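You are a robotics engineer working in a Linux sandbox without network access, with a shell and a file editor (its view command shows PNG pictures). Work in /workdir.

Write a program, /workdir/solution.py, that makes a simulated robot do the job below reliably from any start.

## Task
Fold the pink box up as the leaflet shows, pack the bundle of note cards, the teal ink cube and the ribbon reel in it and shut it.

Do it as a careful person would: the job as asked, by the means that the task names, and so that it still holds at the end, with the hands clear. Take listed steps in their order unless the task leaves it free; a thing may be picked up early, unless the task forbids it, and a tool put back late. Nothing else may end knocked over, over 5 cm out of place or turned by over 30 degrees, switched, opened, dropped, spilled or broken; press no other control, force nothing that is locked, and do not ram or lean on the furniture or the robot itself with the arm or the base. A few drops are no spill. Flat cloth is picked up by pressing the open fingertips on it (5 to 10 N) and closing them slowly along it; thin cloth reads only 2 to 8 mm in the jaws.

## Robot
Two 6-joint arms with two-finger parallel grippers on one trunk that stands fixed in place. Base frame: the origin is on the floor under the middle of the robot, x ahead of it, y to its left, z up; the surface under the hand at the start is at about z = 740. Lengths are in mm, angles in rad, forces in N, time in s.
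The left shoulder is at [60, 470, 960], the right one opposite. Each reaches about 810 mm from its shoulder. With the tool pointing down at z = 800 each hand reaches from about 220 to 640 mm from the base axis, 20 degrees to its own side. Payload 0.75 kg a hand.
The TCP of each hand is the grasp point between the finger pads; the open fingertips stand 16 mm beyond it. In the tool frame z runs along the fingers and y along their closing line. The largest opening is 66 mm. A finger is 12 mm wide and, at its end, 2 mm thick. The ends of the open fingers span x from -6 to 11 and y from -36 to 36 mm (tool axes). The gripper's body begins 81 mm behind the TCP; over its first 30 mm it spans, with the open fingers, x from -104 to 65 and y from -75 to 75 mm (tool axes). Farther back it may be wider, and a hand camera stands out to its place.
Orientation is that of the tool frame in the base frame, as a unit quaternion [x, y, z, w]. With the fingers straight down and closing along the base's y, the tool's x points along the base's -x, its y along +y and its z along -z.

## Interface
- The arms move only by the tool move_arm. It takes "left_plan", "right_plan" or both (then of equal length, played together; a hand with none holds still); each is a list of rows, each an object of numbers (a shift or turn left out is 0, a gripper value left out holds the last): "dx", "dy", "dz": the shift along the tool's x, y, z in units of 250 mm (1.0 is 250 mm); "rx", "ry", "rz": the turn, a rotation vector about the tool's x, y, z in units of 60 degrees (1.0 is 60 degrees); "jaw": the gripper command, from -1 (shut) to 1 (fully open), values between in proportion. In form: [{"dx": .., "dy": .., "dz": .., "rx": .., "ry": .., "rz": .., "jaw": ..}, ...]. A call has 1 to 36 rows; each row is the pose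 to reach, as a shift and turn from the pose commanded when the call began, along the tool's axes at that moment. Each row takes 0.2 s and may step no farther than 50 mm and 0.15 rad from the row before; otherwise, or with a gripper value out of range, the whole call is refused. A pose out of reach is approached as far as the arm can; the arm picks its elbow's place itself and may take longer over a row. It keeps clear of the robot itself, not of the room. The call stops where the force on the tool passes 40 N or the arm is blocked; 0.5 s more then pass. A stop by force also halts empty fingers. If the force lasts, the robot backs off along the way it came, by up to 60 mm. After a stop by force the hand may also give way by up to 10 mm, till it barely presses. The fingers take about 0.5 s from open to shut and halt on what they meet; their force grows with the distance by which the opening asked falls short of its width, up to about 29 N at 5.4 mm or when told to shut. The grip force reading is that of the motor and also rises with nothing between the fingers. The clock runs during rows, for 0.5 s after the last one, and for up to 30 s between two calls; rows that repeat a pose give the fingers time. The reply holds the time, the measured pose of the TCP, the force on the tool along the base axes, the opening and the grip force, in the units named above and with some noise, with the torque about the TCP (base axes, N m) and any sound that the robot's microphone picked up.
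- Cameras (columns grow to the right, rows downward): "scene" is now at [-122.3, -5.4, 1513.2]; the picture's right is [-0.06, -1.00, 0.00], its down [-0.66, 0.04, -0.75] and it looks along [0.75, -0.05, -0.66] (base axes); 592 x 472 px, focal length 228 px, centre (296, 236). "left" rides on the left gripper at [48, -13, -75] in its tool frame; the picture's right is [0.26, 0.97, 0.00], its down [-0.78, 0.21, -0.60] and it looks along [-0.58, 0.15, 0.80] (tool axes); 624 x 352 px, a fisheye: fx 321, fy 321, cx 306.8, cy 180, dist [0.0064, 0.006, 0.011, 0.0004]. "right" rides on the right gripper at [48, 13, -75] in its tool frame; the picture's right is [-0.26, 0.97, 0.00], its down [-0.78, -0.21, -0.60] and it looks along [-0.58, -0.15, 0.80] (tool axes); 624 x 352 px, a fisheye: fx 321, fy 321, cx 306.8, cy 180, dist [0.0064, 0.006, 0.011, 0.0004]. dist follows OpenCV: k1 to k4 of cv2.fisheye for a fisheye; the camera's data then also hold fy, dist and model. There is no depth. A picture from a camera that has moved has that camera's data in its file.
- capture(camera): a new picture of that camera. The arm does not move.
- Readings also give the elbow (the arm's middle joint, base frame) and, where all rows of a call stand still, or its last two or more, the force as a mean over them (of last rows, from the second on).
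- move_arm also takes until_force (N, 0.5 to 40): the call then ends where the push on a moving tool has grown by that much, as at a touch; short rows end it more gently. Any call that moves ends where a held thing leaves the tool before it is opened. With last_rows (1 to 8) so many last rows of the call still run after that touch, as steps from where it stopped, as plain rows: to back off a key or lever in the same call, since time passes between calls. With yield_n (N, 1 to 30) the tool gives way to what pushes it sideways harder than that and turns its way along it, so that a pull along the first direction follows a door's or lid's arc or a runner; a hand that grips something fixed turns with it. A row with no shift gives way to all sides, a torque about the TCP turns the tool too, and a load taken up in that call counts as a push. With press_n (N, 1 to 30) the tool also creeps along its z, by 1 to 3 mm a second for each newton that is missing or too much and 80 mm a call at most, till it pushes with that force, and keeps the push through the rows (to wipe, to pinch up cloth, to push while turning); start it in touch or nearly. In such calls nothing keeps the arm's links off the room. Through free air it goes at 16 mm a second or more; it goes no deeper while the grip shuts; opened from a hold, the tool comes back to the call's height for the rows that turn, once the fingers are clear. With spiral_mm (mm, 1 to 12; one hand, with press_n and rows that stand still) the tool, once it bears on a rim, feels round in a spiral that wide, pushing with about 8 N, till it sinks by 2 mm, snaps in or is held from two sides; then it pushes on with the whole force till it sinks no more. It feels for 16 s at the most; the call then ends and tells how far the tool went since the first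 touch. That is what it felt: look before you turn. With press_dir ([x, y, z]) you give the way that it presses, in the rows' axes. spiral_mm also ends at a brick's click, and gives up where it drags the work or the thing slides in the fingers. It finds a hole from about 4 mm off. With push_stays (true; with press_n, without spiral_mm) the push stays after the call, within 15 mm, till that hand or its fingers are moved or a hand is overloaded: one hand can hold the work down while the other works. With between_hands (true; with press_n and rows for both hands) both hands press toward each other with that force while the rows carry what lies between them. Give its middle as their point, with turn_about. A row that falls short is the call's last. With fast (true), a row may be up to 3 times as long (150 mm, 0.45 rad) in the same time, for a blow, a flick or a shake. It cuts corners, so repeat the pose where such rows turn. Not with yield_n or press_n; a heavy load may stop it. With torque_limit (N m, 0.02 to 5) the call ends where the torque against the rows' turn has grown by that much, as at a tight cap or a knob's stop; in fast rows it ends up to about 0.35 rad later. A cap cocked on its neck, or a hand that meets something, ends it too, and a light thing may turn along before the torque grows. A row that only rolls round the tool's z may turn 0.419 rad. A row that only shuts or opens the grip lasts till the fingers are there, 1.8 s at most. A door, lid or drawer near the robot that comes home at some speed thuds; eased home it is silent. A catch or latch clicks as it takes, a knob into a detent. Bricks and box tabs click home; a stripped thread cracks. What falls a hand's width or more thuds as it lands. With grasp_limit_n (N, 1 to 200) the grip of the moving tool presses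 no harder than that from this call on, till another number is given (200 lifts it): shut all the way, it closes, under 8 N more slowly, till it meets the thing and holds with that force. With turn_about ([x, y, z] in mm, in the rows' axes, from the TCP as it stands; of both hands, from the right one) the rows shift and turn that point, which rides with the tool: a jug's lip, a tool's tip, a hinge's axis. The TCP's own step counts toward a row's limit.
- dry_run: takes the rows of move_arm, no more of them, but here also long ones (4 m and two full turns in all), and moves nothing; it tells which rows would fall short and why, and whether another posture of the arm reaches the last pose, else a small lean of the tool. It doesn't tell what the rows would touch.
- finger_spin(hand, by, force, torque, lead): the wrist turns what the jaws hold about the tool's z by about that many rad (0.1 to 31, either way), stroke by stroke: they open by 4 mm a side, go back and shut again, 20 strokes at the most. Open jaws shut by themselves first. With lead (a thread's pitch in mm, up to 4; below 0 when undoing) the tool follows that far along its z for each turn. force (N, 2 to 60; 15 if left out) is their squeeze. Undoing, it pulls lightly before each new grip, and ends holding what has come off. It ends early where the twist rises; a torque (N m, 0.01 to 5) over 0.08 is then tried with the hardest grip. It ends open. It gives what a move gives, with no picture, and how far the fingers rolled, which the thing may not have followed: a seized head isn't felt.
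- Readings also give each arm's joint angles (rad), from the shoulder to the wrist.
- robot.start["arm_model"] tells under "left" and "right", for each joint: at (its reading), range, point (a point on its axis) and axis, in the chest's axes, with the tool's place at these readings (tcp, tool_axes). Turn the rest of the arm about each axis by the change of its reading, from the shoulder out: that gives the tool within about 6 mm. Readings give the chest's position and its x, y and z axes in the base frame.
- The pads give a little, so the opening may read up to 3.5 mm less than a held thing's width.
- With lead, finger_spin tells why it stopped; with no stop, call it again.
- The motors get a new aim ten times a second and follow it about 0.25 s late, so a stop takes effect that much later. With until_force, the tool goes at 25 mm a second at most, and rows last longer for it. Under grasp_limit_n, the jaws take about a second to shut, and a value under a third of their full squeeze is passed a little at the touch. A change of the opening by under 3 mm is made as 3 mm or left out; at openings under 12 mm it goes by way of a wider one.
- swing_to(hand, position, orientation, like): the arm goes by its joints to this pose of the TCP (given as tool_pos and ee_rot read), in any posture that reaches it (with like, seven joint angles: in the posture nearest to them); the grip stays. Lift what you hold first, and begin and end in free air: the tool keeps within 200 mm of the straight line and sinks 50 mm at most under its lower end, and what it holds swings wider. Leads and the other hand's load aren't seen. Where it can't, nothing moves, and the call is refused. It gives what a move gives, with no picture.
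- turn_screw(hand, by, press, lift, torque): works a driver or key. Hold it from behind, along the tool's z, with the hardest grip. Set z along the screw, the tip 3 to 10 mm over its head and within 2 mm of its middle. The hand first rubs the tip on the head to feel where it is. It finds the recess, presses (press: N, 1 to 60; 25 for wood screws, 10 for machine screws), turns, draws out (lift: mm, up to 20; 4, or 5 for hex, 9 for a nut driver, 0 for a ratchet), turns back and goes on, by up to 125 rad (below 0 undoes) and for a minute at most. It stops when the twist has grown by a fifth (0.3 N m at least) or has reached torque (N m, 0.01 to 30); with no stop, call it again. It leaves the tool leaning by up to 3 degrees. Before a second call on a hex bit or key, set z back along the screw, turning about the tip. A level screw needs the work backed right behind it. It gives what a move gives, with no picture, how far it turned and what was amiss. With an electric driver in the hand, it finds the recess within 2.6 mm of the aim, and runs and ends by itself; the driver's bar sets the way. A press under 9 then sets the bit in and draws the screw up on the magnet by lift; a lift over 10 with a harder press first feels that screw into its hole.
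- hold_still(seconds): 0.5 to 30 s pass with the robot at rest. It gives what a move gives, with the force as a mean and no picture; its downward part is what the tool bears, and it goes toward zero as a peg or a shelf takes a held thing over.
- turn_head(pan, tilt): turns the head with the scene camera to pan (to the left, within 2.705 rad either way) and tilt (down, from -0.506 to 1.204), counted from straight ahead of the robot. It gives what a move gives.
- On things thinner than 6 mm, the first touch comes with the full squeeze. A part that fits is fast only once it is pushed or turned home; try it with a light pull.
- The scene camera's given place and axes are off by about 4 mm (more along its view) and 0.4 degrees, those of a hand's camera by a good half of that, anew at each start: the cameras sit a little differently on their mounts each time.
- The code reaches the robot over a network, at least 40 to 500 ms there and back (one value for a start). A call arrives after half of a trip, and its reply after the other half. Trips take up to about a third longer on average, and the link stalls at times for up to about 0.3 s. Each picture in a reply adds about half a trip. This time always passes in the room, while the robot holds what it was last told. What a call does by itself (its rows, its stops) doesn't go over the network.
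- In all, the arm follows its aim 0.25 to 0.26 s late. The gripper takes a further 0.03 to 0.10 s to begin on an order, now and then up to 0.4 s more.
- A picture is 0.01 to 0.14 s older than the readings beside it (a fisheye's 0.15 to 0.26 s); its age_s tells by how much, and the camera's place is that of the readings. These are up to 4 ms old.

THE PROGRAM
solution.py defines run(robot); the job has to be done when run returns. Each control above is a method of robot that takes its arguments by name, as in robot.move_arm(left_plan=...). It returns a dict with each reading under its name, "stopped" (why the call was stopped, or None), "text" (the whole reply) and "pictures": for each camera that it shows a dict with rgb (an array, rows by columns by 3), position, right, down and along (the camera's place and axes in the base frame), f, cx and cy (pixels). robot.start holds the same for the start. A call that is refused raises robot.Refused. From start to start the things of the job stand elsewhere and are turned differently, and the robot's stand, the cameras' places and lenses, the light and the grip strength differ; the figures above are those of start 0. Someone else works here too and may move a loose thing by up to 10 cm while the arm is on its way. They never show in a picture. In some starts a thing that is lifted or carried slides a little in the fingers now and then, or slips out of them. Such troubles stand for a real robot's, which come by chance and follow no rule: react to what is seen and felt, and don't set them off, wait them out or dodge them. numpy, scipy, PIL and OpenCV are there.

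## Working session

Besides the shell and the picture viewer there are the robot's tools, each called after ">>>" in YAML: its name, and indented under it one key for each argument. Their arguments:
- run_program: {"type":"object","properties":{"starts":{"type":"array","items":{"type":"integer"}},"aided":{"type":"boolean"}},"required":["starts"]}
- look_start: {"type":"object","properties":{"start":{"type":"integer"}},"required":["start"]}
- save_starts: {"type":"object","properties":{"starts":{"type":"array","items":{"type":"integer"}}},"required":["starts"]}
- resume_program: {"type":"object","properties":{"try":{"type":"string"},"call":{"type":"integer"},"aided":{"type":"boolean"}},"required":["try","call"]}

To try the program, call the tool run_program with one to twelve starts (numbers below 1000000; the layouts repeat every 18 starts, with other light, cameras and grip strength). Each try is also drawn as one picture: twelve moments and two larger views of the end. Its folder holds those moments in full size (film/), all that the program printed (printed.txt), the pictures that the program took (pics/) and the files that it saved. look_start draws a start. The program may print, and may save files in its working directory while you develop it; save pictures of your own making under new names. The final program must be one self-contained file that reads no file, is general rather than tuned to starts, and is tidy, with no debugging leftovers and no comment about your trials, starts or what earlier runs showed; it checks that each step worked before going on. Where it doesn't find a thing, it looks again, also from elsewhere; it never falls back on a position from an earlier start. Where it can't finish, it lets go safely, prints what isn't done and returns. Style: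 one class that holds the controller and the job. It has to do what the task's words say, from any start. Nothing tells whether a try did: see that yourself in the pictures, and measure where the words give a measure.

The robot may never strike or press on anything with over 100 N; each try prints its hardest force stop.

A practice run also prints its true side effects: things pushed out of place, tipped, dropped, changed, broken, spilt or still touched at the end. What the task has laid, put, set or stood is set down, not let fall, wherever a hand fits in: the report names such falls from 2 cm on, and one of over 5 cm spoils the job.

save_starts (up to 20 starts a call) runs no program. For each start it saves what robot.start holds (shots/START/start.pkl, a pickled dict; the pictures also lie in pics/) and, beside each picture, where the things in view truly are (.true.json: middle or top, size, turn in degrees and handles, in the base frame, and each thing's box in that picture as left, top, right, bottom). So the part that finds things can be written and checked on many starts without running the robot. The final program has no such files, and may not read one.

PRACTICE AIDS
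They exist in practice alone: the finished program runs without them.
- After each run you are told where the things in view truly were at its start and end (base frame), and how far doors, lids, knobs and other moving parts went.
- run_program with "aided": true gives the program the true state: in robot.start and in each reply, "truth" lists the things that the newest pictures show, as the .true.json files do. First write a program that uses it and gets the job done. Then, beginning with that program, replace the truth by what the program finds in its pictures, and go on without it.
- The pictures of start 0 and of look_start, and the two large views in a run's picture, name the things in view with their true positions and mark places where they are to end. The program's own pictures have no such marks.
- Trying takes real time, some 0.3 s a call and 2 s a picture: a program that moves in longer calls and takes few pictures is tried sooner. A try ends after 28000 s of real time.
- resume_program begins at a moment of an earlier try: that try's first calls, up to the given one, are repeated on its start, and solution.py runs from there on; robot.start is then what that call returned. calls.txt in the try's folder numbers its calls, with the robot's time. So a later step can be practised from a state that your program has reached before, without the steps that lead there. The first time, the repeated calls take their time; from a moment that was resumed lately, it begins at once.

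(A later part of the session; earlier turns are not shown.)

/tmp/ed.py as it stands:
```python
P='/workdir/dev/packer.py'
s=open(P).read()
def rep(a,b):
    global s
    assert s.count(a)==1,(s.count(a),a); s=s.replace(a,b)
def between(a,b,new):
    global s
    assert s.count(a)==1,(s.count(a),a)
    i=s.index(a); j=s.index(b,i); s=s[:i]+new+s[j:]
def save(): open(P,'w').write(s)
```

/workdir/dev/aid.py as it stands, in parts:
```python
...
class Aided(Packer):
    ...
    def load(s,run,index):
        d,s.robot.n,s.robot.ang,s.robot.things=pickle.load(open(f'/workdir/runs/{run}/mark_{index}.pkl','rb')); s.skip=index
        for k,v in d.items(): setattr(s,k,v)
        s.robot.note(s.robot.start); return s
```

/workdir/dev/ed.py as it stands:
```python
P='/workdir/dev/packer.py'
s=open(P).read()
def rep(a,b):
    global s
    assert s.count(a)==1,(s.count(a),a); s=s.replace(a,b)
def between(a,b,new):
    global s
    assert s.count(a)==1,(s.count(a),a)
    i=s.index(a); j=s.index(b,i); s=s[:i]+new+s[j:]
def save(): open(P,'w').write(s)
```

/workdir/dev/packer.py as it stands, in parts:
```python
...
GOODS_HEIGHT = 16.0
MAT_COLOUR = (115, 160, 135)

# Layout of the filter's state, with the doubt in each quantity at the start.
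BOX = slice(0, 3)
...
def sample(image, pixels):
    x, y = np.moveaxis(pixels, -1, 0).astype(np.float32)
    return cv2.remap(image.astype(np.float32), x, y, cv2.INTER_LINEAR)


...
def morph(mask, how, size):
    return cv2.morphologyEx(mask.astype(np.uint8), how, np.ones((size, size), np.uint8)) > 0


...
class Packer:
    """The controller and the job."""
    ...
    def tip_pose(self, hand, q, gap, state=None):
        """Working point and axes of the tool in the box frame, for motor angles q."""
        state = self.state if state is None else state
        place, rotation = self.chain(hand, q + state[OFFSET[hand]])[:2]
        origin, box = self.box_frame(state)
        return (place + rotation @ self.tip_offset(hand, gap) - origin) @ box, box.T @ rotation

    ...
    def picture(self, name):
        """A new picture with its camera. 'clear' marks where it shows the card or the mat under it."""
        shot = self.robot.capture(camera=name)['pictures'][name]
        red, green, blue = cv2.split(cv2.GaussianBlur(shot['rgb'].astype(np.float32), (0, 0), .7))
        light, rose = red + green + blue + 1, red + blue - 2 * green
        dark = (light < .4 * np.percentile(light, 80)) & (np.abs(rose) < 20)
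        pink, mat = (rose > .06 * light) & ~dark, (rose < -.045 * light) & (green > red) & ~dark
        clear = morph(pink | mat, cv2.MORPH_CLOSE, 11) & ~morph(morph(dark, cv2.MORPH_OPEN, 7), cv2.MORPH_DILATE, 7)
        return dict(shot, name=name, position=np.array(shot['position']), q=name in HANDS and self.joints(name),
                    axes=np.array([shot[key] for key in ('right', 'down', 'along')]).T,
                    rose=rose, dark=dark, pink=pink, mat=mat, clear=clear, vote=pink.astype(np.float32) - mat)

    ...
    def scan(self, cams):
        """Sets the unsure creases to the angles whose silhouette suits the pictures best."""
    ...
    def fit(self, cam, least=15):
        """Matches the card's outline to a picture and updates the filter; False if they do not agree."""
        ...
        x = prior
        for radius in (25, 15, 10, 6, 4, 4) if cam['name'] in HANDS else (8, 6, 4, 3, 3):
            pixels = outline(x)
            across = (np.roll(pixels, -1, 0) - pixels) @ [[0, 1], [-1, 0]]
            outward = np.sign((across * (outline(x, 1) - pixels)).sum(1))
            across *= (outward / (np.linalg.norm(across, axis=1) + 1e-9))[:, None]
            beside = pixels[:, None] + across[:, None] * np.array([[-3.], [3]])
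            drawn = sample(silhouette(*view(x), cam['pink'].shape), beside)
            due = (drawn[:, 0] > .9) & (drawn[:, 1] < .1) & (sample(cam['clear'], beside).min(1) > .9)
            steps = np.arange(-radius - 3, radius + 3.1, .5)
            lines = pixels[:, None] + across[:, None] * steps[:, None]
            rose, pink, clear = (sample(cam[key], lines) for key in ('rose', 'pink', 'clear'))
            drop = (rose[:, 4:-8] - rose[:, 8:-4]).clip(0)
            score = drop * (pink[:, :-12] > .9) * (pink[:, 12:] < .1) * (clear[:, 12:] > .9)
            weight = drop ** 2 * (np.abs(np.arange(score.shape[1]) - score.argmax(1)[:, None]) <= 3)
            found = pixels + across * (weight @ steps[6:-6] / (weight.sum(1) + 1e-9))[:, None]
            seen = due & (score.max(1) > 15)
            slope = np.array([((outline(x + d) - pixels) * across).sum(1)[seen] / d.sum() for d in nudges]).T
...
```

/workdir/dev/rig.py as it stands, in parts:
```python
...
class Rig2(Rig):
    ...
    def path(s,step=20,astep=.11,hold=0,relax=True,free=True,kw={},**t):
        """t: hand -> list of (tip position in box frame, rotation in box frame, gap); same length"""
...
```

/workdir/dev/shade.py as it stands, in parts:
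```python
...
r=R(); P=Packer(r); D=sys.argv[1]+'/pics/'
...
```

```bash
cd /workdir/dev; cp packer.py old/packer_097.py; cat > /tmp/e.py <<'E'
from ed import *
rep("""        red, green, blue = cv2.split(cv2.GaussianBlur(shot['rgb'].astype(np.float32), (0, 0), .7))
        light, rose = red + green + blue + 1, red + blue - 2 * green
        dark = (light < .4 * np.percentile(light, 80)) & (np.abs(rose) < 20)
""","""        smooth = cv2.GaussianBlur(shot['rgb'].astype(np.float32), (0, 0), .7)
        red, green, blue = cv2.split(smooth * float(BRIGHT / (np.percentile(smooth.sum(2), 80) + 1)))
        light, rose = red + green + blue + 1, red + blue - 2 * green
        dark = (light < .4 * BRIGHT) & (np.abs(rose) < 15)
""")
rep("""MAT_COLOUR = (115, 160, 135)
""","""MAT_COLOUR = (115, 160, 135)
BRIGHT = 550.0   # every picture is scaled so that its bright parts have this sum of red, green and blue
""")
rep("""            due = (drawn[:, 0] > .9) & (drawn[:, 1] < .1) & (sample(cam['clear'], beside).min(1) > .9)
""","""            due = (drawn[:, 0] > .9) & (drawn[:, 1] < .1) & (sample(cam['clear'] & ~cam['dark'], beside).min(1) > .9)
""")
save()
E
PYTHONPATH=. python3 /tmp/e.py; cd ..; python3 dev/shade.py runs/097_start165 254 261 | head -2
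cat > dev/allfit.py <<'E'
"""allfit.py MODULE DIM : refits saved looks; prints matches and errors"""
import sys,glob,pickle,importlib,numpy as np,cv2; sys.path[:0]=['/workdir/dev','/workdir/dev/old']; cv2.setNumThreads(1)
M=importlib.import_module(sys.argv[1]); gain,sat=map(float,sys.argv[2:4])
class R:
    def __init__(s,start): s.start=start
    def capture(s,camera): return dict(pictures={camera:s.c})
out={}
for run in '082_start2 083_start26 085_start124 085_start129 085_start114 094_start152 094_start131'.split():
    st=pickle.load(open(f"/workdir/shots/{int(run.split('start')[1])%18}/start.pkl",'rb'))
    for f in sorted(glob.glob(f'/workdir/runs/{run}/look_*.pkl')):
        d=pickle.load(open(f,'rb')); r=R(st); p=M.Packer(r); p.state,p.cover,p.unsure=d['before']; cams=[]
        for c in d['cams']:
            x=c['rgb'].astype(float); m=x.mean(2,keepdims=True); r.c=dict(c,rgb=np.round((m+(x-m)*sat)*gain).clip(0,255).astype(np.uint8))
            cam=p.picture(c['name']); cam['q']=c['q']; cams.append(cam)
        p.cover[M.BOX,M.BOX]+=np.diag([3,3,.02])**2; p.scan(cams); res=[]
        for cam in cams: res.append((cam['name'],p.fit(cam),p.shown[4],p.shown[2].sum()))
        q=cams[-1]['q']; h=cams[-1]['name']
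        tip=p.tip_pose(h,q,0)[0]-p.tip_pose(h,q,0,d['after'])[0] if h!='scene' else np.zeros(3)
        out[f[14:-4]]=(d['where'],res,tip,np.abs((p.state-d['after'])[M.ANGLES]).max())
pickle.dump(out,open(f'/tmp/fit_{"_".join(sys.argv[1:])}.pkl','wb'))
for name in ('scene','left','right'):
    a=np.array([r[1:] for v in out.values() for r in v[1] if r[0]==name],float)
    print(sys.argv[1:],name,len(a),'failed',int((1-a[:,0]).sum()),'matched',a[:,1].mean().round(1),'ratio pct',np.percentile(a[:,1]/np.maximum(a[:,2],1),[0,2,10,50]).round(2))
print(' tip shift',np.percentile([np.linalg.norm(v[2]) for v in out.values()],[50,90,99,100]).round(2),'angle shift',np.percentile([v[3] for v in out.values()],[50,90,99,100]).round(1))
E
export OMP_NUM_THREADS=1 OPENBLAS_NUM_THREADS=1
(time (python3 dev/allfit.py packer 1 1 & python3 dev/allfit.py packer_097 1 1; wait)) 2>&1 | grep -v '^$\|user\|sys'
```

```text
254 True 289 295 292 [ 4.04911369e+02 -1.82589865e+02 -6.06274066e-03]
261 True 195 201 197 [ 4.03702638e+02 -1.82648727e+02 -5.90503212e-03]
['packer_097', '1', '1'] scene 412 failed 0 matched 243.7 ratio pct [0.83 0.9  0.95 0.98]
['packer_097', '1', '1'] left 138 failed 8 matched 76.0 ratio pct [0.   0.36 0.72 0.95]
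['packer_097', '1', '1'] right 162 failed 1 matched 76.0 ratio pct [0.49 0.66 0.8  0.92]
 tip shift [0.01 0.08 0.21 1.14] angle shift [0.  0.1 0.6 2.6]
['packer', '1', '1'] scene 412 failed 0 matched 245.5 ratio pct [0.94 0.96 0.97 0.99]
['packer', '1', '1'] left 138 failed 8 matched 76.5 ratio pct [0.   0.51 0.77 0.95]
['packer', '1', '1'] right 162 failed 1 matched 75.5 ratio pct [0.54 0.64 0.78 0.92]
 tip shift [0.04 0.4  1.28 1.6 ] angle shift [0.  0.5 2.2 5.3]
real	3m8.528s
```

```bash
cd /workdir; export OMP_NUM_THREADS=1 OPENBLAS_NUM_THREADS=1
(python3 dev/allfit.py packer .7 .8 & python3 dev/allfit.py packer_097 .7 .8; wait; python3 dev/allfit.py packer 1.15 1.25 &  python3 dev/allfit.py packer_097 1.15 1.25; wait) 2>&1 | grep -v '^$\|user\|sys'
```

```text
['packer_097', '.7', '.8'] scene 412 failed 4 matched 213.0 ratio pct [0.54 0.64 0.72 0.94]
['packer_097', '.7', '.8'] left 138 failed 21 matched 67.5 ratio pct [0.   0.11 0.5  0.93]
['packer_097', '.7', '.8'] right 162 failed 18 matched 66.3 ratio pct [0.2  0.28 0.59 0.88]
 tip shift [0.05 0.57 2.31 4.85] angle shift [0.1 0.7 4.4 7.4]
['packer', '.7', '.8'] scene 412 failed 0 matched 236.4 ratio pct [0.92 0.95 0.97 0.98]
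['packer', '.7', '.8'] left 138 failed 10 matched 71.3 ratio pct [0.11 0.46 0.76 0.96]
['packer', '.7', '.8'] right 162 failed 0 matched 72.6 ratio pct [0.6  0.66 0.78 0.93]
 tip shift [0.05 0.35 1.2  4.87] angle shift [0.  0.5 4.  5.3]
['packer_097', '1.15', '1.25'] scene 412 failed 0 matched 255.6 ratio pct [0.91 0.93 0.95 0.98]
['packer_097', '1.15', '1.25'] left 138 failed 12 matched 70.5 ratio pct [0.1  0.26 0.63 0.94]
['packer_097', '1.15', '1.25'] right 162 failed 1 matched 79.7 ratio pct [0.48 0.64 0.79 0.91]
 tip shift [0.08 0.92 2.3  5.79] angle shift [0.1 0.6 4.4 8.2]
['packer', '1.15', '1.25'] scene 412 failed 0 matched 252.9 ratio pct [0.94 0.95 0.97 0.99]
['packer', '1.15', '1.25'] left 138 failed 14 matched 70.2 ratio pct [0.1  0.25 0.6  0.92]
['packer', '1.15', '1.25'] right 162 failed 0 matched 78.0 ratio pct [0.61 0.69 0.78 0.91]
 tip shift [0.1  0.82 1.91 5.82] angle shift [0.1 0.6 3.6 5.2]
```

>>> save_starts:
  starts: [200,201,202,203,204,205,206,207,208,209,210,211,212,213,214,215,216,217,218,219]

```text
shots/200: start.pkl, pics/000_scene.true.json, pics/000_right.true.json, pics/000_left.true.json
shots/201: start.pkl, pics/000_scene.true.json, pics/000_right.true.json, pics/000_left.true.json
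shots/202: start.pkl, pics/000_scene.true.json, pics/000_right.true.json, pics/000_left.true.json
shots/203: start.pkl, pics/000_scene.true.json, pics/000_right.true.json, pics/000_left.true.json
shots/204: start.pkl, pics/000_scene.true.json, pics/000_right.true.json, pics/000_left.true.json
shots/205: start.pkl, pics/000_scene.true.json, pics/000_right.true.json, pics/000_left.true.json
shots/206: start.pkl, pics/000_scene.true.json, pics/000_right.true.json, pics/000_left.true.json
shots/207: start.pkl, pics/000_scene.true.json, pics/000_right.true.json, pics/000_left.true.json
shots/208: start.pkl, pics/000_scene.true.json, pics/000_right.true.json, pics/000_left.true.json
shots/209: start.pkl, pics/000_scene.true.json, pics/000_right.true.json, pics/000_left.true.json
shots/210: start.pkl, pics/000_scene.true.json, pics/000_right.true.json, pics/000_left.true.json
shots/211: start.pkl, pics/000_scene.true.json, pics/000_right.true.json, pics/000_left.true.json
shots/212: start.pkl, pics/000_scene.true.json, pics/000_right.true.json, pics/000_left.true.json
shots/213: start.pkl, pics/000_scene.true.json, pics/000_right.true.json, pics/000_left.true.json
shots/214: start.pkl, pics/000_scene.true.json, pics/000_right.true.json, pics/000_left.true.json
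shots/215: start.pkl, pics/000_scene.true.json, pics/000_right.true.json, pics/000_left.true.json
shots/216: start.pkl, pics/000_scene.true.json, pics/000_right.true.json, pics/000_left.true.json
shots/217: start.pkl, pics/000_scene.true.json, pics/000_right.true.json, pics/000_left.true.json
shots/218: start.pkl, pics/000_scene.true.json, pics/000_right.true.json, pics/000_left.true.json
shots/219: start.pkl, pics/000_scene.true.json, pics/000_right.true.json, pics/000_left.true.json
```

>>> save_starts:
  starts: [220,221,222,223,224,225,226,227,228,229,230,231,232,233,234,235,236,237,238,239]

```text
shots/220: start.pkl, pics/000_scene.true.json, pics/000_right.true.json, pics/000_left.true.json
shots/221: start.pkl, pics/000_scene.true.json, pics/000_right.true.json, pics/000_left.true.json
shots/222: start.pkl, pics/000_scene.true.json, pics/000_right.true.json, pics/000_left.true.json
shots/223: start.pkl, pics/000_scene.true.json, pics/000_right.true.json, pics/000_left.true.json
shots/224: start.pkl, pics/000_scene.true.json, pics/000_right.true.json, pics/000_left.true.json
shots/225: start.pkl, pics/000_scene.true.json, pics/000_right.true.json, pics/000_left.true.json
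shots/226: start.pkl, pics/000_scene.true.json, pics/000_right.true.json, pics/000_left.true.json
shots/227: start.pkl, pics/000_scene.true.json, pics/000_right.true.json, pics/000_left.true.json
shots/228: start.pkl, pics/000_scene.true.json, pics/000_right.true.json, pics/000_left.true.json
shots/229: start.pkl, pics/000_scene.true.json, pics/000_right.true.json, pics/000_left.true.json
shots/230: start.pkl, pics/000_scene.true.json, pics/000_right.true.json, pics/000_left.true.json
shots/231: start.pkl, pics/000_scene.true.json, pics/000_right.true.json, pics/000_left.true.json
shots/232: start.pkl, pics/000_scene.true.json, pics/000_right.true.json, pics/000_left.true.json
shots/233: start.pkl, pics/000_scene.true.json, pics/000_right.true.json, pics/000_left.true.json
shots/234: start.pkl, pics/000_scene.true.json, pics/000_right.true.json, pics/000_left.true.json
shots/235: start.pkl, pics/000_scene.true.json, pics/000_right.true.json, pics/000_left.true.json
shots/236: start.pkl, pics/000_scene.true.json, pics/000_right.true.json, pics/000_left.true.json
shots/237: start.pkl, pics/000_scene.true.json, pics/000_right.true.json, pics/000_left.true.json
shots/238: start.pkl, pics/000_scene.true.json, pics/000_right.true.json, pics/000_left.true.json
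shots/239: start.pkl, pics/000_scene.true.json, pics/000_right.true.json, pics/000_left.true.json
```

>>> save_starts:
  starts: [240,241,242,243,244,245,246,247,248,249,250,251,252,253,254,255,256,257,258,259]

```text
shots/240: start.pkl, pics/000_scene.true.json, pics/000_right.true.json, pics/000_left.true.json
shots/241: start.pkl, pics/000_scene.true.json, pics/000_right.true.json, pics/000_left.true.json
shots/242: start.pkl, pics/000_scene.true.json, pics/000_right.true.json, pics/000_left.true.json
shots/243: start.pkl, pics/000_scene.true.json, pics/000_right.true.json, pics/000_left.true.json
shots/244: start.pkl, pics/000_scene.true.json, pics/000_right.true.json, pics/000_left.true.json
shots/245: start.pkl, pics/000_scene.true.json, pics/000_right.true.json, pics/000_left.true.json
shots/246: start.pkl, pics/000_scene.true.json, pics/000_right.true.json, pics/000_left.true.json
shots/247: start.pkl, pics/000_scene.true.json, pics/000_right.true.json, pics/000_left.true.json
shots/248: start.pkl, pics/000_scene.true.json, pics/000_right.true.json, pics/000_left.true.json
shots/249: start.pkl, pics/000_scene.true.json, pics/000_right.true.json, pics/000_left.true.json
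shots/250: start.pkl, pics/000_scene.true.json, pics/000_right.true.json, pics/000_left.true.json
shots/251: start.pkl, pics/000_scene.true.json, pics/000_right.true.json, pics/000_left.true.json
shots/252: start.pkl, pics/000_scene.true.json, pics/000_right.true.json, pics/000_left.true.json
shots/253: start.pkl, pics/000_scene.true.json, pics/000_right.true.json, pics/000_left.true.json
shots/254: start.pkl, pics/000_scene.true.json, pics/000_right.true.json, pics/000_left.true.json
shots/255: start.pkl, pics/000_scene.true.json, pics/000_right.true.json, pics/000_left.true.json
shots/256: start.pkl, pics/000_scene.true.json, pics/000_right.true.json, pics/000_left.true.json
shots/257: start.pkl, pics/000_scene.true.json, pics/000_right.true.json, pics/000_left.true.json
shots/258: start.pkl, pics/000_scene.true.json, pics/000_right.true.json, pics/000_left.true.json
shots/259: start.pkl, pics/000_scene.true.json, pics/000_right.true.json, pics/000_left.true.json
```

```bash
cd /workdir; export OMP_NUM_THREADS=1 OPENBLAS_NUM_THREADS=1; cat > dev/lights.py <<'E'
"""Colour margins, box search and goods search on saved starts."""
import sys,json,pickle; sys.path.insert(0,'/workdir/dev')
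from packer import *
import lib
cv2.setNumThreads(1)
class R:
    def capture(s,camera): return s.start
for n in map(int,sys.argv[1:]):
    r=R(); r.start=pickle.load(open(f'/workdir/shots/{n}/start.pkl','rb')); p=Packer(r); txt=f'{n}'
    for name in ('scene','left','right'):
        c=p.picture(name); light=cv2.GaussianBlur(c['rgb'].astype(np.float32),(0,0),.7).sum(2); b=np.percentile(light,80); q=c['rose']/(light*BRIGHT/b+1)
        pk=morph(c['pink'],cv2.MORPH_ERODE,5); mt=morph(c['mat'],cv2.MORPH_ERODE,5); g=morph(c['dark'],cv2.MORPH_ERODE,7)
        med=lambda a,m: np.median(a[m]) if m.sum()>50 else np.nan
        txt+=f" | {b:.0f} pk {med(q,pk)*100:.1f} mat {med(q,mt)*100:.1f} g {med(c['rose'],g):.0f}"
    print(txt,flush=True)
E
python3 dev/lights.py $(seq 200 259) > /tmp/l.txt; python3 - <<'E'
import numpy as np,re
L=open('/tmp/l.txt').read().splitlines(); A=np.array([[float(x) for x in re.findall(r'-?[\d.]+|nan',l)] for l in L])
print('min',np.nanmin(A,0)); print('max',np.nanmax(A,0))
for k in range(1,13):
    o=np.argsort(A[:,k]); o=o[~np.isnan(A[o,k])]; print(k,A[o[:3],0].astype(int),A[o[:3],k],A[o[-3:],0].astype(int),A[o[-3:],k])
E
```

```text
min [200.  417.   11.2 -12.7   0.  391.    8.2 -14.3  -2.  434.    9.9 -12.5
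   0. ]
max [259.  626.   16.   -8.5   6.  678.   20.6  -9.    3.  671.   15.2  -8.2
   5. ]
1 [230 214 257] [417. 435. 458.] [229 251 246] [596. 607. 626.]
2 [216 258 247] [11.2 11.7 11.8] [212 203 233] [15.2 15.5 16. ]
3 [232 206 241] [-12.7 -12.3 -12.2] [203 233 209] [-8.8 -8.8 -8.5]
4 [230 248 215] [0. 0. 1.] [255 203 233] [4. 5. 6.]
5 [227 206 200] [391. 420. 426.] [215 245 216] [622. 658. 678.]
6 [216 245 247] [ 8.2  8.8 10.4] [237 219 201] [17.6 19.5 20.6]
7 [232 221 247] [-14.3 -12.2 -12.1] [220 209 235] [-9. -9. -9.]
8 [232 227 247] [-2. -1. -1.] [214 235 239] [3. 3. 3.]
9 [234 240 203] [434. 441. 445.] [216 257 242] [638. 662. 671.]
10 [257 242 216] [ 9.9 10.1 10.8] [229 252 254] [14.5 14.8 15.2]
11 [232 228 224] [-12.5 -12.1 -12. ] [209 229 242] [-8.6 -8.2 -8.2]
12 [205 226 231] [ 0. -0. -0.] [242 254 252] [4. 4. 5.]
```

```bash
cd /workdir; grep -v '#D$' dev/packer.py > solution.py; awk 'length>120' solution.py; python3 -m pyflakes solution.py 2>&1 | head -3
```

```text
python3.13: No module named pyflakes
```

>>> run_program:
  starts: [165,230,214,216,233,232,227,247,257,203,209,246]

```text
start 165: the program ran to its end; ended at 1325 s after 592 calls; force stops 0; side effects: none; picture: runs/101_start165/film.png
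truly, at the start (base frame, mm): pink box middle [428.0, -132.0, 741.0], turned -168.0 degrees; bundle of note cards middle [440.0, 149.0, 757.0], turned 70.0 degrees; pink box inside top [429.0, -134.0, 743.0], turned -168.0 degrees; teal ink cube middle [527.0, 118.0, 757.0], turned 70.0 degrees; ribbon reel middle [598.0, 92.0, 757.0], turned 70.0 degrees; pink box right side middle [313.0, -157.0, 741.0], turned to 0.0 degrees (shut 90.0, open 0.0); pink box back wall middle [451.0, -238.0, 741.0], turned to -0.0 degrees (shut 90.0, open 0.0); pink box right back ear middle [336.0, -262.0, 741.0], turned to 0.0 degrees (shut 90.0, open 0.0); pink box front wall middle [405.0, -26.0, 741.0], turned to -0.0 degrees (shut 90.0, open 0.0); pink box right front ear middle [290.0, -52.0, 741.0], turned to -0.0 degrees (shut 90.0, open 0.0); pink box wall top middle [399.0, 3.0, 741.0], turned to -0.0 degrees (shut 90.0, open 0.0); pink box left side middle [544.0, -107.0, 741.0], turned to 0.0 degrees (shut 90.0, open 0.0); pink box inner wall middle [393.0, 32.0, 741.0], turned to -0.0 degrees (shut 90.0, open 0.0); pink box left back ear middle [566.0, -212.0, 741.0], turned to 0.0 degrees (shut 90.0, open 0.0); pink box left front ear middle [521.0, -2.0, 741.0], turned to -0.0 degrees (shut 90.0, open 0.0); pink box lid middle [473.0, -339.0, 741.0], turned to 0.0 degrees (shut 90.0, open 0.0)
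truly, at the end (base frame, mm): pink box middle [355.0, -79.0, 741.0], turned 178.0 degrees; bundle of note cards middle [387.0, -69.0, 751.0], turned -2.0 degrees; teal ink cube middle [322.0, -48.0, 751.0], turned 0.0 degrees; ribbon reel middle [598.0, 92.0, 757.0], turned 70.0 degrees; folded yellow t-shirt middle [431.0, 361.0, 792.0], turned -90.0 degrees; folded yellow t-shirt middle [437.0, 355.0, 771.0], turned -89.0 degrees; folded yellow t-shirt middle [440.0, 359.0, 750.0], turned -91.0 degrees; teal letter peg middle [457.0, -817.0, 762.0], turned -90.0 degrees; pink box leaflet middle [751.0, -456.0, 873.0], turned -93.0 degrees; order board middle [513.0, 123.0, 744.0], turned 70.0 degrees; purple letter peg middle [523.0, -817.0, 762.0], turned -90.0 degrees; pink box lid middle [355.0, -87.0, 792.0], turned to 94.2 degrees (shut 90.0, open 0.0); pink box wall top middle [358.0, -1.0, 795.0], turned to 81.5 degrees (shut 90.0, open 0.0); pink box right front ear middle [295.0, 1.0, 768.0], turned to 89.6 degrees (shut 90.0, open 0.0); brown letter peg middle [457.0, -857.0, 762.0], turned -90.0 degrees; pink box front wall middle [358.0, 2.0, 768.0], turned to 89.6 degrees (shut 90.0, open 0.0)
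truly, parts that move: pink box right side turns from 90 (shut) to 0 (open) degrees: 0 at the start, 0 to 146.1 on the way, 89.6 at the end; pink box back wall turns from 90 (shut) to 0 (open) degrees: -0 at the start, -0.5 to 90.5 on the way, 87.7 at the end; pink box right back ear turns from 90 (shut) to 0 (open) degrees: 0 at the start, -27.4 to 146.9 on the way, 89.5 at the end; pink box front wall turns from 90 (shut) to 0 (open) degrees: -0 at the start, -2.2 to 90.8 on the way, 89.6 at the end; pink box right front ear turns from 90 (shut) to 0 (open) degrees: -0 at the start, -27.4 to 146.1 on the way, 89.6 at the end; pink box wall top turns from 90 (shut) to 0 (open) degrees: -0 at the start, -1.1 to 97.1 on the way, 81.5 at the end; pink box left side turns from 90 (shut) to 0 (open) degrees: 0 at the start, 0 to 143 on the way, 89.6 at the end; pink box inner wall turns from 90 (shut) to 0 (open) degrees: -0 at the start, -1.5 to 108.4 on the way, 98.9 at the end
lift the front wall: the panel does not come up
The box is folded, packed and shut.

start 230: the program ran to its end; ended at 1770 s after 745 calls; force stops 0; side effects: none; picture: runs/101_start230/film.png
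truly, at the start (base frame, mm): pink box middle [453.0, -196.0, 741.0], turned -169.0 degrees; bundle of note cards middle [479.0, 143.0, 757.0], turned -88.0 degrees; pink box inside top [453.0, -198.0, 743.0], turned -169.0 degrees; teal ink cube middle [387.0, 140.0, 757.0], turned -88.0 degrees; ribbon reel middle [311.0, 137.0, 757.0], turned -88.0 degrees; pink box right side middle [337.0, -220.0, 741.0], turned to 0.0 degrees (shut 90.0, open 0.0); pink box right front ear middle [316.0, -114.0, 741.0], turned to -0.0 degrees (shut 90.0, open 0.0); pink box front wall middle [431.0, -90.0, 741.0], turned to -0.0 degrees (shut 90.0, open 0.0); pink box right back ear middle [358.0, -325.0, 741.0], turned to 0.0 degrees (shut 90.0, open 0.0); pink box wall top middle [425.0, -61.0, 741.0], turned to -0.0 degrees (shut 90.0, open 0.0); pink box back wall middle [474.0, -302.0, 741.0], turned to -0.0 degrees (shut 90.0, open 0.0); pink box inner wall middle [420.0, -32.0, 741.0], turned to -0.0 degrees (shut 90.0, open 0.0); pink box left side middle [569.0, -173.0, 741.0], turned to 0.0 degrees (shut 90.0, open 0.0); pink box left front ear middle [547.0, -67.0, 741.0], turned to -0.0 degrees (shut 90.0, open 0.0); order board middle [401.0, 141.0, 744.0], turned -88.0 degrees; pink box left back ear middle [590.0, -278.0, 741.0], turned to 0.0 degrees (shut 90.0, open 0.0)
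truly, at the end (base frame, mm): pink box middle [348.0, -81.0, 741.0], turned -180.0 degrees; bundle of note cards middle [379.0, -65.0, 751.0], turned -180.0 degrees; teal ink cube middle [313.0, -50.0, 751.0], turned 180.0 degrees; folded yellow t-shirt middle [381.0, 361.0, 792.0], turned -90.0 degrees; folded yellow t-shirt middle [387.0, 355.0, 771.0], turned -89.0 degrees; folded yellow t-shirt middle [390.0, 360.0, 750.0], turned -91.0 degrees; order board middle [401.0, 140.0, 744.0], turned -88.0 degrees; pink box leaflet middle [741.0, -435.0, 873.0], turned -93.0 degrees; teal letter peg middle [407.0, -817.0, 762.0], turned -90.0 degrees; purple letter peg middle [473.0, -817.0, 762.0], turned -90.0 degrees; pink box lid middle [348.0, -88.0, 792.0], turned to 94.1 degrees (shut 90.0, open 0.0); brown letter peg middle [407.0, -857.0, 762.0], turned -90.0 degrees; pink box wall top middle [347.0, -3.0, 795.0], turned to 80.5 degrees (shut 90.0, open 0.0); yellow letter peg middle [473.0, -857.0, 762.0], turned -90.0 degrees; pink box front wall middle [347.0, 1.0, 768.0], turned to 89.5 degrees (shut 90.0, open 0.0)
truly, parts that move: pink box right side turns from 90 (shut) to 0 (open) degrees: 0 at the start, 0 to 146.1 on the way, 89.6 at the end; pink box right front ear turns from 90 (shut) to 0 (open) degrees: -0 at the start, -27.3 to 148.1 on the way, 89.6 at the end; pink box front wall turns from 90 (shut) to 0 (open) degrees: -0 at the start, -1.9 to 90.5 on the way, 89.5 at the end; pink box right back ear turns from 90 (shut) to 0 (open) degrees: 0 at the start, -27.2 to 147.4 on the way, 89.6 at the end; pink box wall top turns from 90 (shut) to 0 (open) degrees: -0 at the start, -1.2 to 97.1 on the way, 80.5 at the end; pink box back wall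 turns from 90 (shut) to 0 (open) degrees: -0 at the start, -0.5 to 90.5 on the way, 87.7 at the end; pink box inner wall turns from 90 (shut) to 0 (open) degrees: -0 at the start, -1.2 to 108.7 on the way, 98.6 at the end; pink box left side turns from 90 (shut) to 0 (open) degrees: 0 at the start, 0 to 142.7 on the way, 89.6 at the end
lift the front wall: the panel does not come up
lift the front wall: the panel does not come up
The box is folded, packed and shut.

start 214: the program ran to its end; ended at 1396 s after 529 calls; force stops 0; side effects: none; picture: runs/101_start214/film.png
truly, at the start (base frame, mm): pink box middle [421.0, -158.0, 741.0], turned 178.0 degrees; bundle of note cards middle [556.0, 126.0, 757.0], turned -91.0 degrees; pink box inside top [421.0, -159.0, 743.0], turned 178.0 degrees; teal ink cube middle [464.0, 127.0, 757.0], turned -91.0 degrees; ribbon reel middle [388.0, 128.0, 757.0], turned -91.0 degrees; folded yellow t-shirt middle [431.0, 361.0, 792.0], turned -90.0 degrees; folded yellow t-shirt middle [437.0, 355.0, 771.0], turned -89.0 degrees; order board middle [478.0, 127.0, 744.0], turned -91.0 degrees; folded yellow t-shirt middle [440.0, 359.0, 750.0], turned -91.0 degrees; pink box inner wall middle [425.0, 10.0, 741.0], turned to -0.0 degrees (shut 90.0, open 0.0); pink box right side middle [303.0, -155.0, 741.0], turned to 0.0 degrees (shut 90.0, open 0.0); pink box right front ear middle [306.0, -47.0, 741.0], turned to -0.0 degrees (shut 90.0, open 0.0); pink box wall top middle [425.0, -20.0, 741.0], turned to -0.0 degrees (shut 90.0, open 0.0); pink box front wall middle [424.0, -50.0, 741.0], turned to -0.0 degrees (shut 90.0, open 0.0); pink box right back ear middle [300.0, -262.0, 741.0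], turned to 0.0 degrees (shut 90.0, open 0.0); pink box back wall middle [418.0, -266.0, 741.0], turned to -0.0 degrees (shut 90.0, open 0.0)
truly, at the end (base frame, mm): pink box middle [350.0, -88.0, 741.0], turned 180.0 degrees; bundle of note cards middle [381.0, -78.0, 751.0], turned -180.0 degrees; teal ink cube middle [315.0, -58.0, 751.0], turned -177.0 degrees; folded yellow t-shirt middle [431.0, 361.0, 792.0], turned -90.0 degrees; folded yellow t-shirt middle [437.0, 355.0, 771.0], turned -89.0 degrees; folded yellow t-shirt middle [440.0, 359.0, 750.0], turned -91.0 degrees; order board middle [478.0, 127.0, 744.0], turned -91.0 degrees; teal letter peg middle [457.0, -817.0, 762.0], turned -90.0 degrees; purple letter peg middle [523.0, -817.0, 762.0], turned -90.0 degrees; pink box lid middle [350.0, -95.0, 792.0], turned to 94.1 degrees (shut 90.0, open 0.0); brown letter peg middle [457.0, -857.0, 762.0], turned -90.0 degrees; pink box wall top middle [351.0, -9.0, 795.0], turned to 78.9 degrees (shut 90.0, open 0.0); pink box front wall middle [351.0, -6.0, 768.0], turned to 89.6 degrees (shut 90.0, open 0.0); pink box right front ear middle [289.0, -9.0, 768.0], turned to 89.6 degrees (shut 90.0, open 0.0)
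truly, parts that move: pink box inner wall turns from 90 (shut) to 0 (open) degrees: -0 at the start, -1.5 to 109.8 on the way, 100.2 at the end; pink box right side turns from 90 (shut) to 0 (open) degrees: 0 at the start, 0 to 146.7 on the way, 89.6 at the end; pink box right front ear turns from 90 (shut) to 0 (open) degrees: -0 at the start, -27.9 to 148 on the way, 89.6 at the end; pink box wall top turns from 90 (shut) to 0 (open) degrees: -0 at the start, -0.3 to 96.6 on the way, 78.9 at the end; pink box front wall turns from 90 (shut) to 0 (open) degrees: -0 at the start, -2.5 to 90.8 on the way, 89.6 at the end; pink box right back ear turns from 90 (shut) to 0 (open) degrees: 0 at the start, -27.9 to 145 on the way, 89.5 at the end; pink box back wall turns from 90 (shut) to 0 (open) degrees: -0 at the start, -0.9 to 90.5 on the way, 87.7 at the end; pink box lid flap turns from 90 (shut) to 0 (open) degrees: 0 at the start, -22.7 to 105.8 on the way, 85.7 at the end
The box is folded, packed and shut.

start 216: the program ran to its end; ended at 1449 s after 588 calls; force stops 0; side effects: none; picture: runs/101_start216/film.png
truly, at the start (base frame, mm): pink box middle [361.0, -77.0, 741.0], turned 179.0 degrees; bundle of note cards middle [596.0, 139.0, 757.0], turned -103.0 degrees; pink box inside top [361.0, -78.0, 743.0], turned 179.0 degrees; teal ink cube middle [506.0, 159.0, 757.0], turned -103.0 degrees; ribbon reel middle [432.0, 176.0, 757.0], turned -103.0 degrees; pink box front wall middle [363.0, 32.0, 741.0], turned to -0.0 degrees (shut 90.0, open 0.0); pink box right side middle [243.0, -75.0, 741.0], turned to -0.0 degrees (shut 90.0, open 0.0); pink box back wall middle [360.0, -185.0, 741.0], turned to -0.0 degrees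 (shut 90.0, open 0.0); pink box wall top middle [363.0, 61.0, 741.0], turned to -0.0 degrees (shut 90.0, open 0.0); folded yellow t-shirt middle [431.0, 411.0, 792.0], turned -90.0 degrees; pink box left side middle [479.0, -78.0, 741.0], turned to -0.0 degrees (shut 90.0, open 0.0); pink box right front ear middle [245.0, 32.0, 741.0], turned to -0.0 degrees (shut 90.0, open 0.0); pink box inner wall middle [363.0, 91.0, 741.0], turned to -0.0 degrees (shut 90.0, open 0.0); folded yellow t-shirt middle [437.0, 405.0, 771.0], turned -89.0 degrees; pink box right back ear middle [242.0, -183.0, 741.0], turned to 0.0 degrees (shut 90.0, open 0.0); pink box left front ear middle [481.0, 29.0, 741.0], turned to -0.0 degrees (shut 90.0, open 0.0)
truly, at the end (base frame, mm): pink box middle [348.0, -92.0, 741.0], turned -180.0 degrees; bundle of note cards middle [381.0, -83.0, 751.0], turned -180.0 degrees; teal ink cube middle [314.0, -62.0, 751.0], turned -179.0 degrees; folded yellow t-shirt middle [431.0, 411.0, 792.0], turned -90.0 degrees; folded yellow t-shirt middle [437.0, 405.0, 771.0], turned -89.0 degrees; folded yellow t-shirt middle [440.0, 409.0, 750.0], turned -91.0 degrees; teal letter peg middle [457.0, -767.0, 762.0], turned -90.0 degrees; purple letter peg middle [523.0, -767.0, 762.0], turned -90.0 degrees; order board middle [519.0, 156.0, 744.0], turned -103.0 degrees; brown letter peg middle [457.0, -807.0, 762.0], turned -90.0 degrees; yellow letter peg middle [523.0, -807.0, 762.0], turned -90.0 degrees; red letter peg middle [457.0, -847.0, 762.0], turned -90.0 degrees; pink box lid middle [348.0, -100.0, 792.0], turned to 94.1 degrees (shut 90.0, open 0.0); pink box leaflet middle [764.0, -376.0, 873.0], turned -76.0 degrees; letter rack middle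 [490.0, -847.0, 749.0], turned -90.0 degrees; pink box wall top middle [347.0, -14.0, 795.0], turned to 79.1 degrees (shut 90.0, open 0.0)
truly, parts that move: pink box front wall turns from 90 (shut) to 0 (open) degrees: -0 at the start, -2.7 to 90.9 on the way, 89.6 at the end; pink box right side turns from 90 (shut) to 0 (open) degrees: -0 at the start, -0 to 146.6 on the way, 89.6 at the end; pink box back wall turns from 90 (shut) to 0 (open) degrees: -0 at the start, -0.8 to 90.5 on the way, 87.7 at the end; pink box wall top turns from 90 (shut) to 0 (open) degrees: -0 at the start, -0.7 to 97.1 on the way, 79.1 at the end; pink box left side turns from 90 (shut) to 0 (open) degrees: -0 at the start, -0 to 143.2 on the way, 89.6 at the end; pink box right front ear turns from 90 (shut) to 0 (open) degrees: -0 at the start, -27.9 to 145.8 on the way, 89.6 at the end; pink box inner wall turns from 90 (shut) to 0 (open) degrees: -0 at the start, -1.5 to 110.3 on the way, 100 at the end; pink box right back ear turns from 90 (shut) to 0 (open) degrees: 0 at the start, -27.9 to 147.9 on the way, 89.5 at the end
The box is folded, packed and shut.

start 233: the program ran to its end; ended at 1195 s after 501 calls; force stops 0; side effects: none; picture: runs/101_start233/film.png
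truly, at the start (base frame, mm): pink box middle [456.0, -222.0, 741.0], turned -167.0 degrees; bundle of note cards middle [494.0, 110.0, 757.0], turned -107.0 degrees; pink box inside top [456.0, -223.0, 743.0], turned -167.0 degrees; teal ink cube middle [406.0, 137.0, 757.0], turned -107.0 degrees; ribbon reel middle [333.0, 159.0, 757.0], turned -107.0 degrees; order board middle [419.0, 132.0, 744.0], turned -107.0 degrees; pink box right front ear middle [316.0, -144.0, 741.0], turned to -0.0 degrees (shut 90.0, open 0.0); pink box inner wall middle [417.0, -59.0, 741.0], turned to -0.0 degrees (shut 90.0, open 0.0); pink box right side middle [341.0, -249.0, 741.0], turned to 0.0 degrees (shut 90.0, open 0.0); pink box front wall middle [431.0, -116.0, 741.0], turned to -0.0 degrees (shut 90.0, open 0.0); pink box wall top middle [424.0, -87.0, 741.0], turned to -0.0 degrees (shut 90.0, open 0.0); folded yellow t-shirt middle [431.0, 361.0, 792.0], turned -90.0 degrees; folded yellow t-shirt middle [437.0, 355.0, 771.0], turned -89.0 degrees; folded yellow t-shirt middle [440.0, 359.0, 750.0], turned -91.0 degrees; pink box right back ear middle [366.0, -353.0, 741.0], turned to 0.0 degrees (shut 90.0, open 0.0); pink box back wall middle [481.0, -327.0, 741.0], turned to -0.0 degrees (shut 90.0, open 0.0)
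truly, at the end (base frame, mm): pink box middle [355.0, -81.0, 741.0], turned -180.0 degrees; bundle of note cards middle [386.0, -72.0, 751.0], turned -179.0 degrees; teal ink cube middle [319.0, -52.0, 751.0], turned 179.0 degrees; folded yellow t-shirt middle [431.0, 361.0, 792.0], turned -90.0 degrees; folded yellow t-shirt middle [437.0, 355.0, 771.0], turned -89.0 degrees; folded yellow t-shirt middle [440.0, 359.0, 750.0], turned -91.0 degrees; order board middle [419.0, 132.0, 744.0], turned -107.0 degrees; pink box back wall middle [355.0, -163.0, 768.0], turned to 87.7 degrees (shut 90.0, open 0.0); teal letter peg middle [457.0, -817.0, 762.0], turned -90.0 degrees; purple letter peg middle [523.0, -817.0, 762.0], turned -90.0 degrees; pink box lid middle [355.0, -88.0, 792.0], turned to 94.1 degrees (shut 90.0, open 0.0); pink box leaflet middle [785.0, -462.0, 873.0], turned -96.0 degrees; pink box wall top middle [355.0, -2.0, 795.0], turned to 80.1 degrees (shut 90.0, open 0.0); brown letter peg middle [457.0, -857.0, 762.0], turned -90.0 degrees; pink box right front ear middle [292.0, -2.0, 768.0], turned to 89.6 degrees (shut 90.0, open 0.0); pink box front wall middle [355.0, 1.0, 768.0], turned to 89.6 degrees (shut 90.0, open 0.0)
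truly, parts that move: pink box right front ear turns from 90 (shut) to 0 (open) degrees: -0 at the start, -28.6 to 146.5 on the way, 89.6 at the end; pink box inner wall turns from 90 (shut) to 0 (open) degrees: -0 at the start, -1.4 to 109.7 on the way, 99 at the end; pink box right side turns from 90 (shut) to 0 (open) degrees: 0 at the start, 0 to 147.1 on the way, 89.6 at the end; pink box front wall turns from 90 (shut) to 0 (open) degrees: -0 at the start, -3 to 90.9 on the way, 89.6 at the end; pink box wall top turns from 90 (shut) to 0 (open) degrees: -0 at the start, -0.2 to 97.1 on the way, 80.1 at the end; pink box right back ear turns from 90 (shut) to 0 (open) degrees: 0 at the start, -28.6 to 145.9 on the way, 89.5 at the end; pink box back wall turns from 90 (shut) to 0 (open) degrees: -0 at the start, -0.2 to 90.5 on the way, 87.7 at the end; pink box right lid wing turns from 90 (shut) to 0 (open) degrees: 0 at the start, -0.1 to 152.6 on the way, 88.8 at the end
The box is folded, packed and shut.

start 232: the program ran to its end; ended at 1202 s after 514 calls; force stops 0; side effects: none; picture: runs/101_start232/film.png
truly, at the start (base frame, mm): pink box middle [421.0, -158.0, 741.0], turned 178.0 degrees; bundle of note cards middle [556.0, 126.0, 757.0], turned -91.0 degrees; pink box inside top [421.0, -159.0, 743.0], turned 178.0 degrees; teal ink cube middle [464.0, 127.0, 757.0], turned -91.0 degrees; ribbon reel middle [388.0, 128.0, 757.0], turned -91.0 degrees; pink box front wall middle [424.0, -50.0, 741.0], turned to -0.0 degrees (shut 90.0, open 0.0); pink box right side middle [303.0, -155.0, 741.0], turned to 0.0 degrees (shut 90.0, open 0.0); pink box wall top middle [425.0, -20.0, 741.0], turned to -0.0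 degrees (shut 90.0, open 0.0); pink box right front ear middle [306.0, -47.0, 741.0], turned to -0.0 degrees (shut 90.0, open 0.0); pink box back wall middle [418.0, -266.0, 741.0], turned to -0.0 degrees (shut 90.0, open 0.0); pink box left side middle [539.0, -161.0, 741.0], turned to 0.0 degrees (shut 90.0, open 0.0); pink box inner wall middle [425.0, 10.0, 741.0], turned to -0.0 degrees (shut 90.0, open 0.0); pink box right back ear middle [300.0, -262.0, 741.0], turned to 0.0 degrees (shut 90.0, open 0.0); pink box left front ear middle [542.0, -53.0, 741.0], turned to -0.0 degrees (shut 90.0, open 0.0); pink box left back ear middle [536.0, -268.0, 741.0], turned to 0.0 degrees (shut 90.0, open 0.0); folded yellow t-shirt middle [431.0, 361.0, 792.0], turned -90.0 degrees
truly, at the end (base frame, mm): pink box middle [352.0, -71.0, 741.0], turned 179.0 degrees; bundle of note cards middle [382.0, -61.0, 751.0], turned -178.0 degrees; teal ink cube middle [317.0, -38.0, 751.0], turned -177.0 degrees; folded yellow t-shirt middle [431.0, 361.0, 792.0], turned -90.0 degrees; folded yellow t-shirt middle [437.0, 355.0, 771.0], turned -89.0 degrees; folded yellow t-shirt middle [440.0, 359.0, 750.0], turned -91.0 degrees; order board middle [478.0, 127.0, 744.0], turned -91.0 degrees; pink box back wall middle [351.0, -153.0, 768.0], turned to 87.7 degrees (shut 90.0, open 0.0); teal letter peg middle [457.0, -817.0, 762.0], turned -90.0 degrees; pink box wall top middle [353.0, 8.0, 795.0], turned to 80.2 degrees (shut 90.0, open 0.0); purple letter peg middle [523.0, -817.0, 762.0], turned -90.0 degrees; pink box front wall middle [353.0, 11.0, 768.0], turned to 89.6 degrees (shut 90.0, open 0.0); pink box right front ear middle [290.0, 9.0, 768.0], turned to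 89.6 degrees (shut 90.0, open 0.0); pink box inner wall middle [353.0, 4.0, 770.0], turned to 98.9 degrees (shut 90.0, open 0.0); brown letter peg middle [457.0, -857.0, 762.0], turned -90.0 degrees; pink box lid flap middle [353.0, 0.0, 767.0], turned to 85.7 degrees (shut 90.0, open 0.0)
truly, parts that move: pink box front wall turns from 90 (shut) to 0 (open) degrees: -0 at the start, -1.7 to 90.7 on the way, 89.6 at the end; pink box right side turns from 90 (shut) to 0 (open) degrees: 0 at the start, 0 to 146.4 on the way, 89.6 at the end; pink box wall top turns from 90 (shut) to 0 (open) degrees: -0 at the start, -0.6 to 97.1 on the way, 80.2 at the end; pink box right front ear turns from 90 (shut) to 0 (open) degrees: -0 at the start, -27.9 to 147.9 on the way, 89.6 at the end; pink box back wall turns from 90 (shut) to 0 (open) degrees: -0 at the start, -0.1 to 90.5 on the way, 87.7 at the end; pink box left side turns from 90 (shut) to 0 (open) degrees: 0 at the start, 0 to 142.9 on the way, 89.6 at the end; pink box inner wall turns from 90 (shut) to 0 (open) degrees: -0 at the start, -1.6 to 108.7 on the way, 98.9 at the end; pink box right back ear turns from 90 (shut) to 0 (open) degrees: 0 at the start, -27.9 to 147.1 on the way, 89.7 at the end
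The box is folded, packed and shut.

start 227: the program ran to its end; ended at 1229 s after 529 calls; force stops 0; side effects: none; picture: runs/101_start227/film.png
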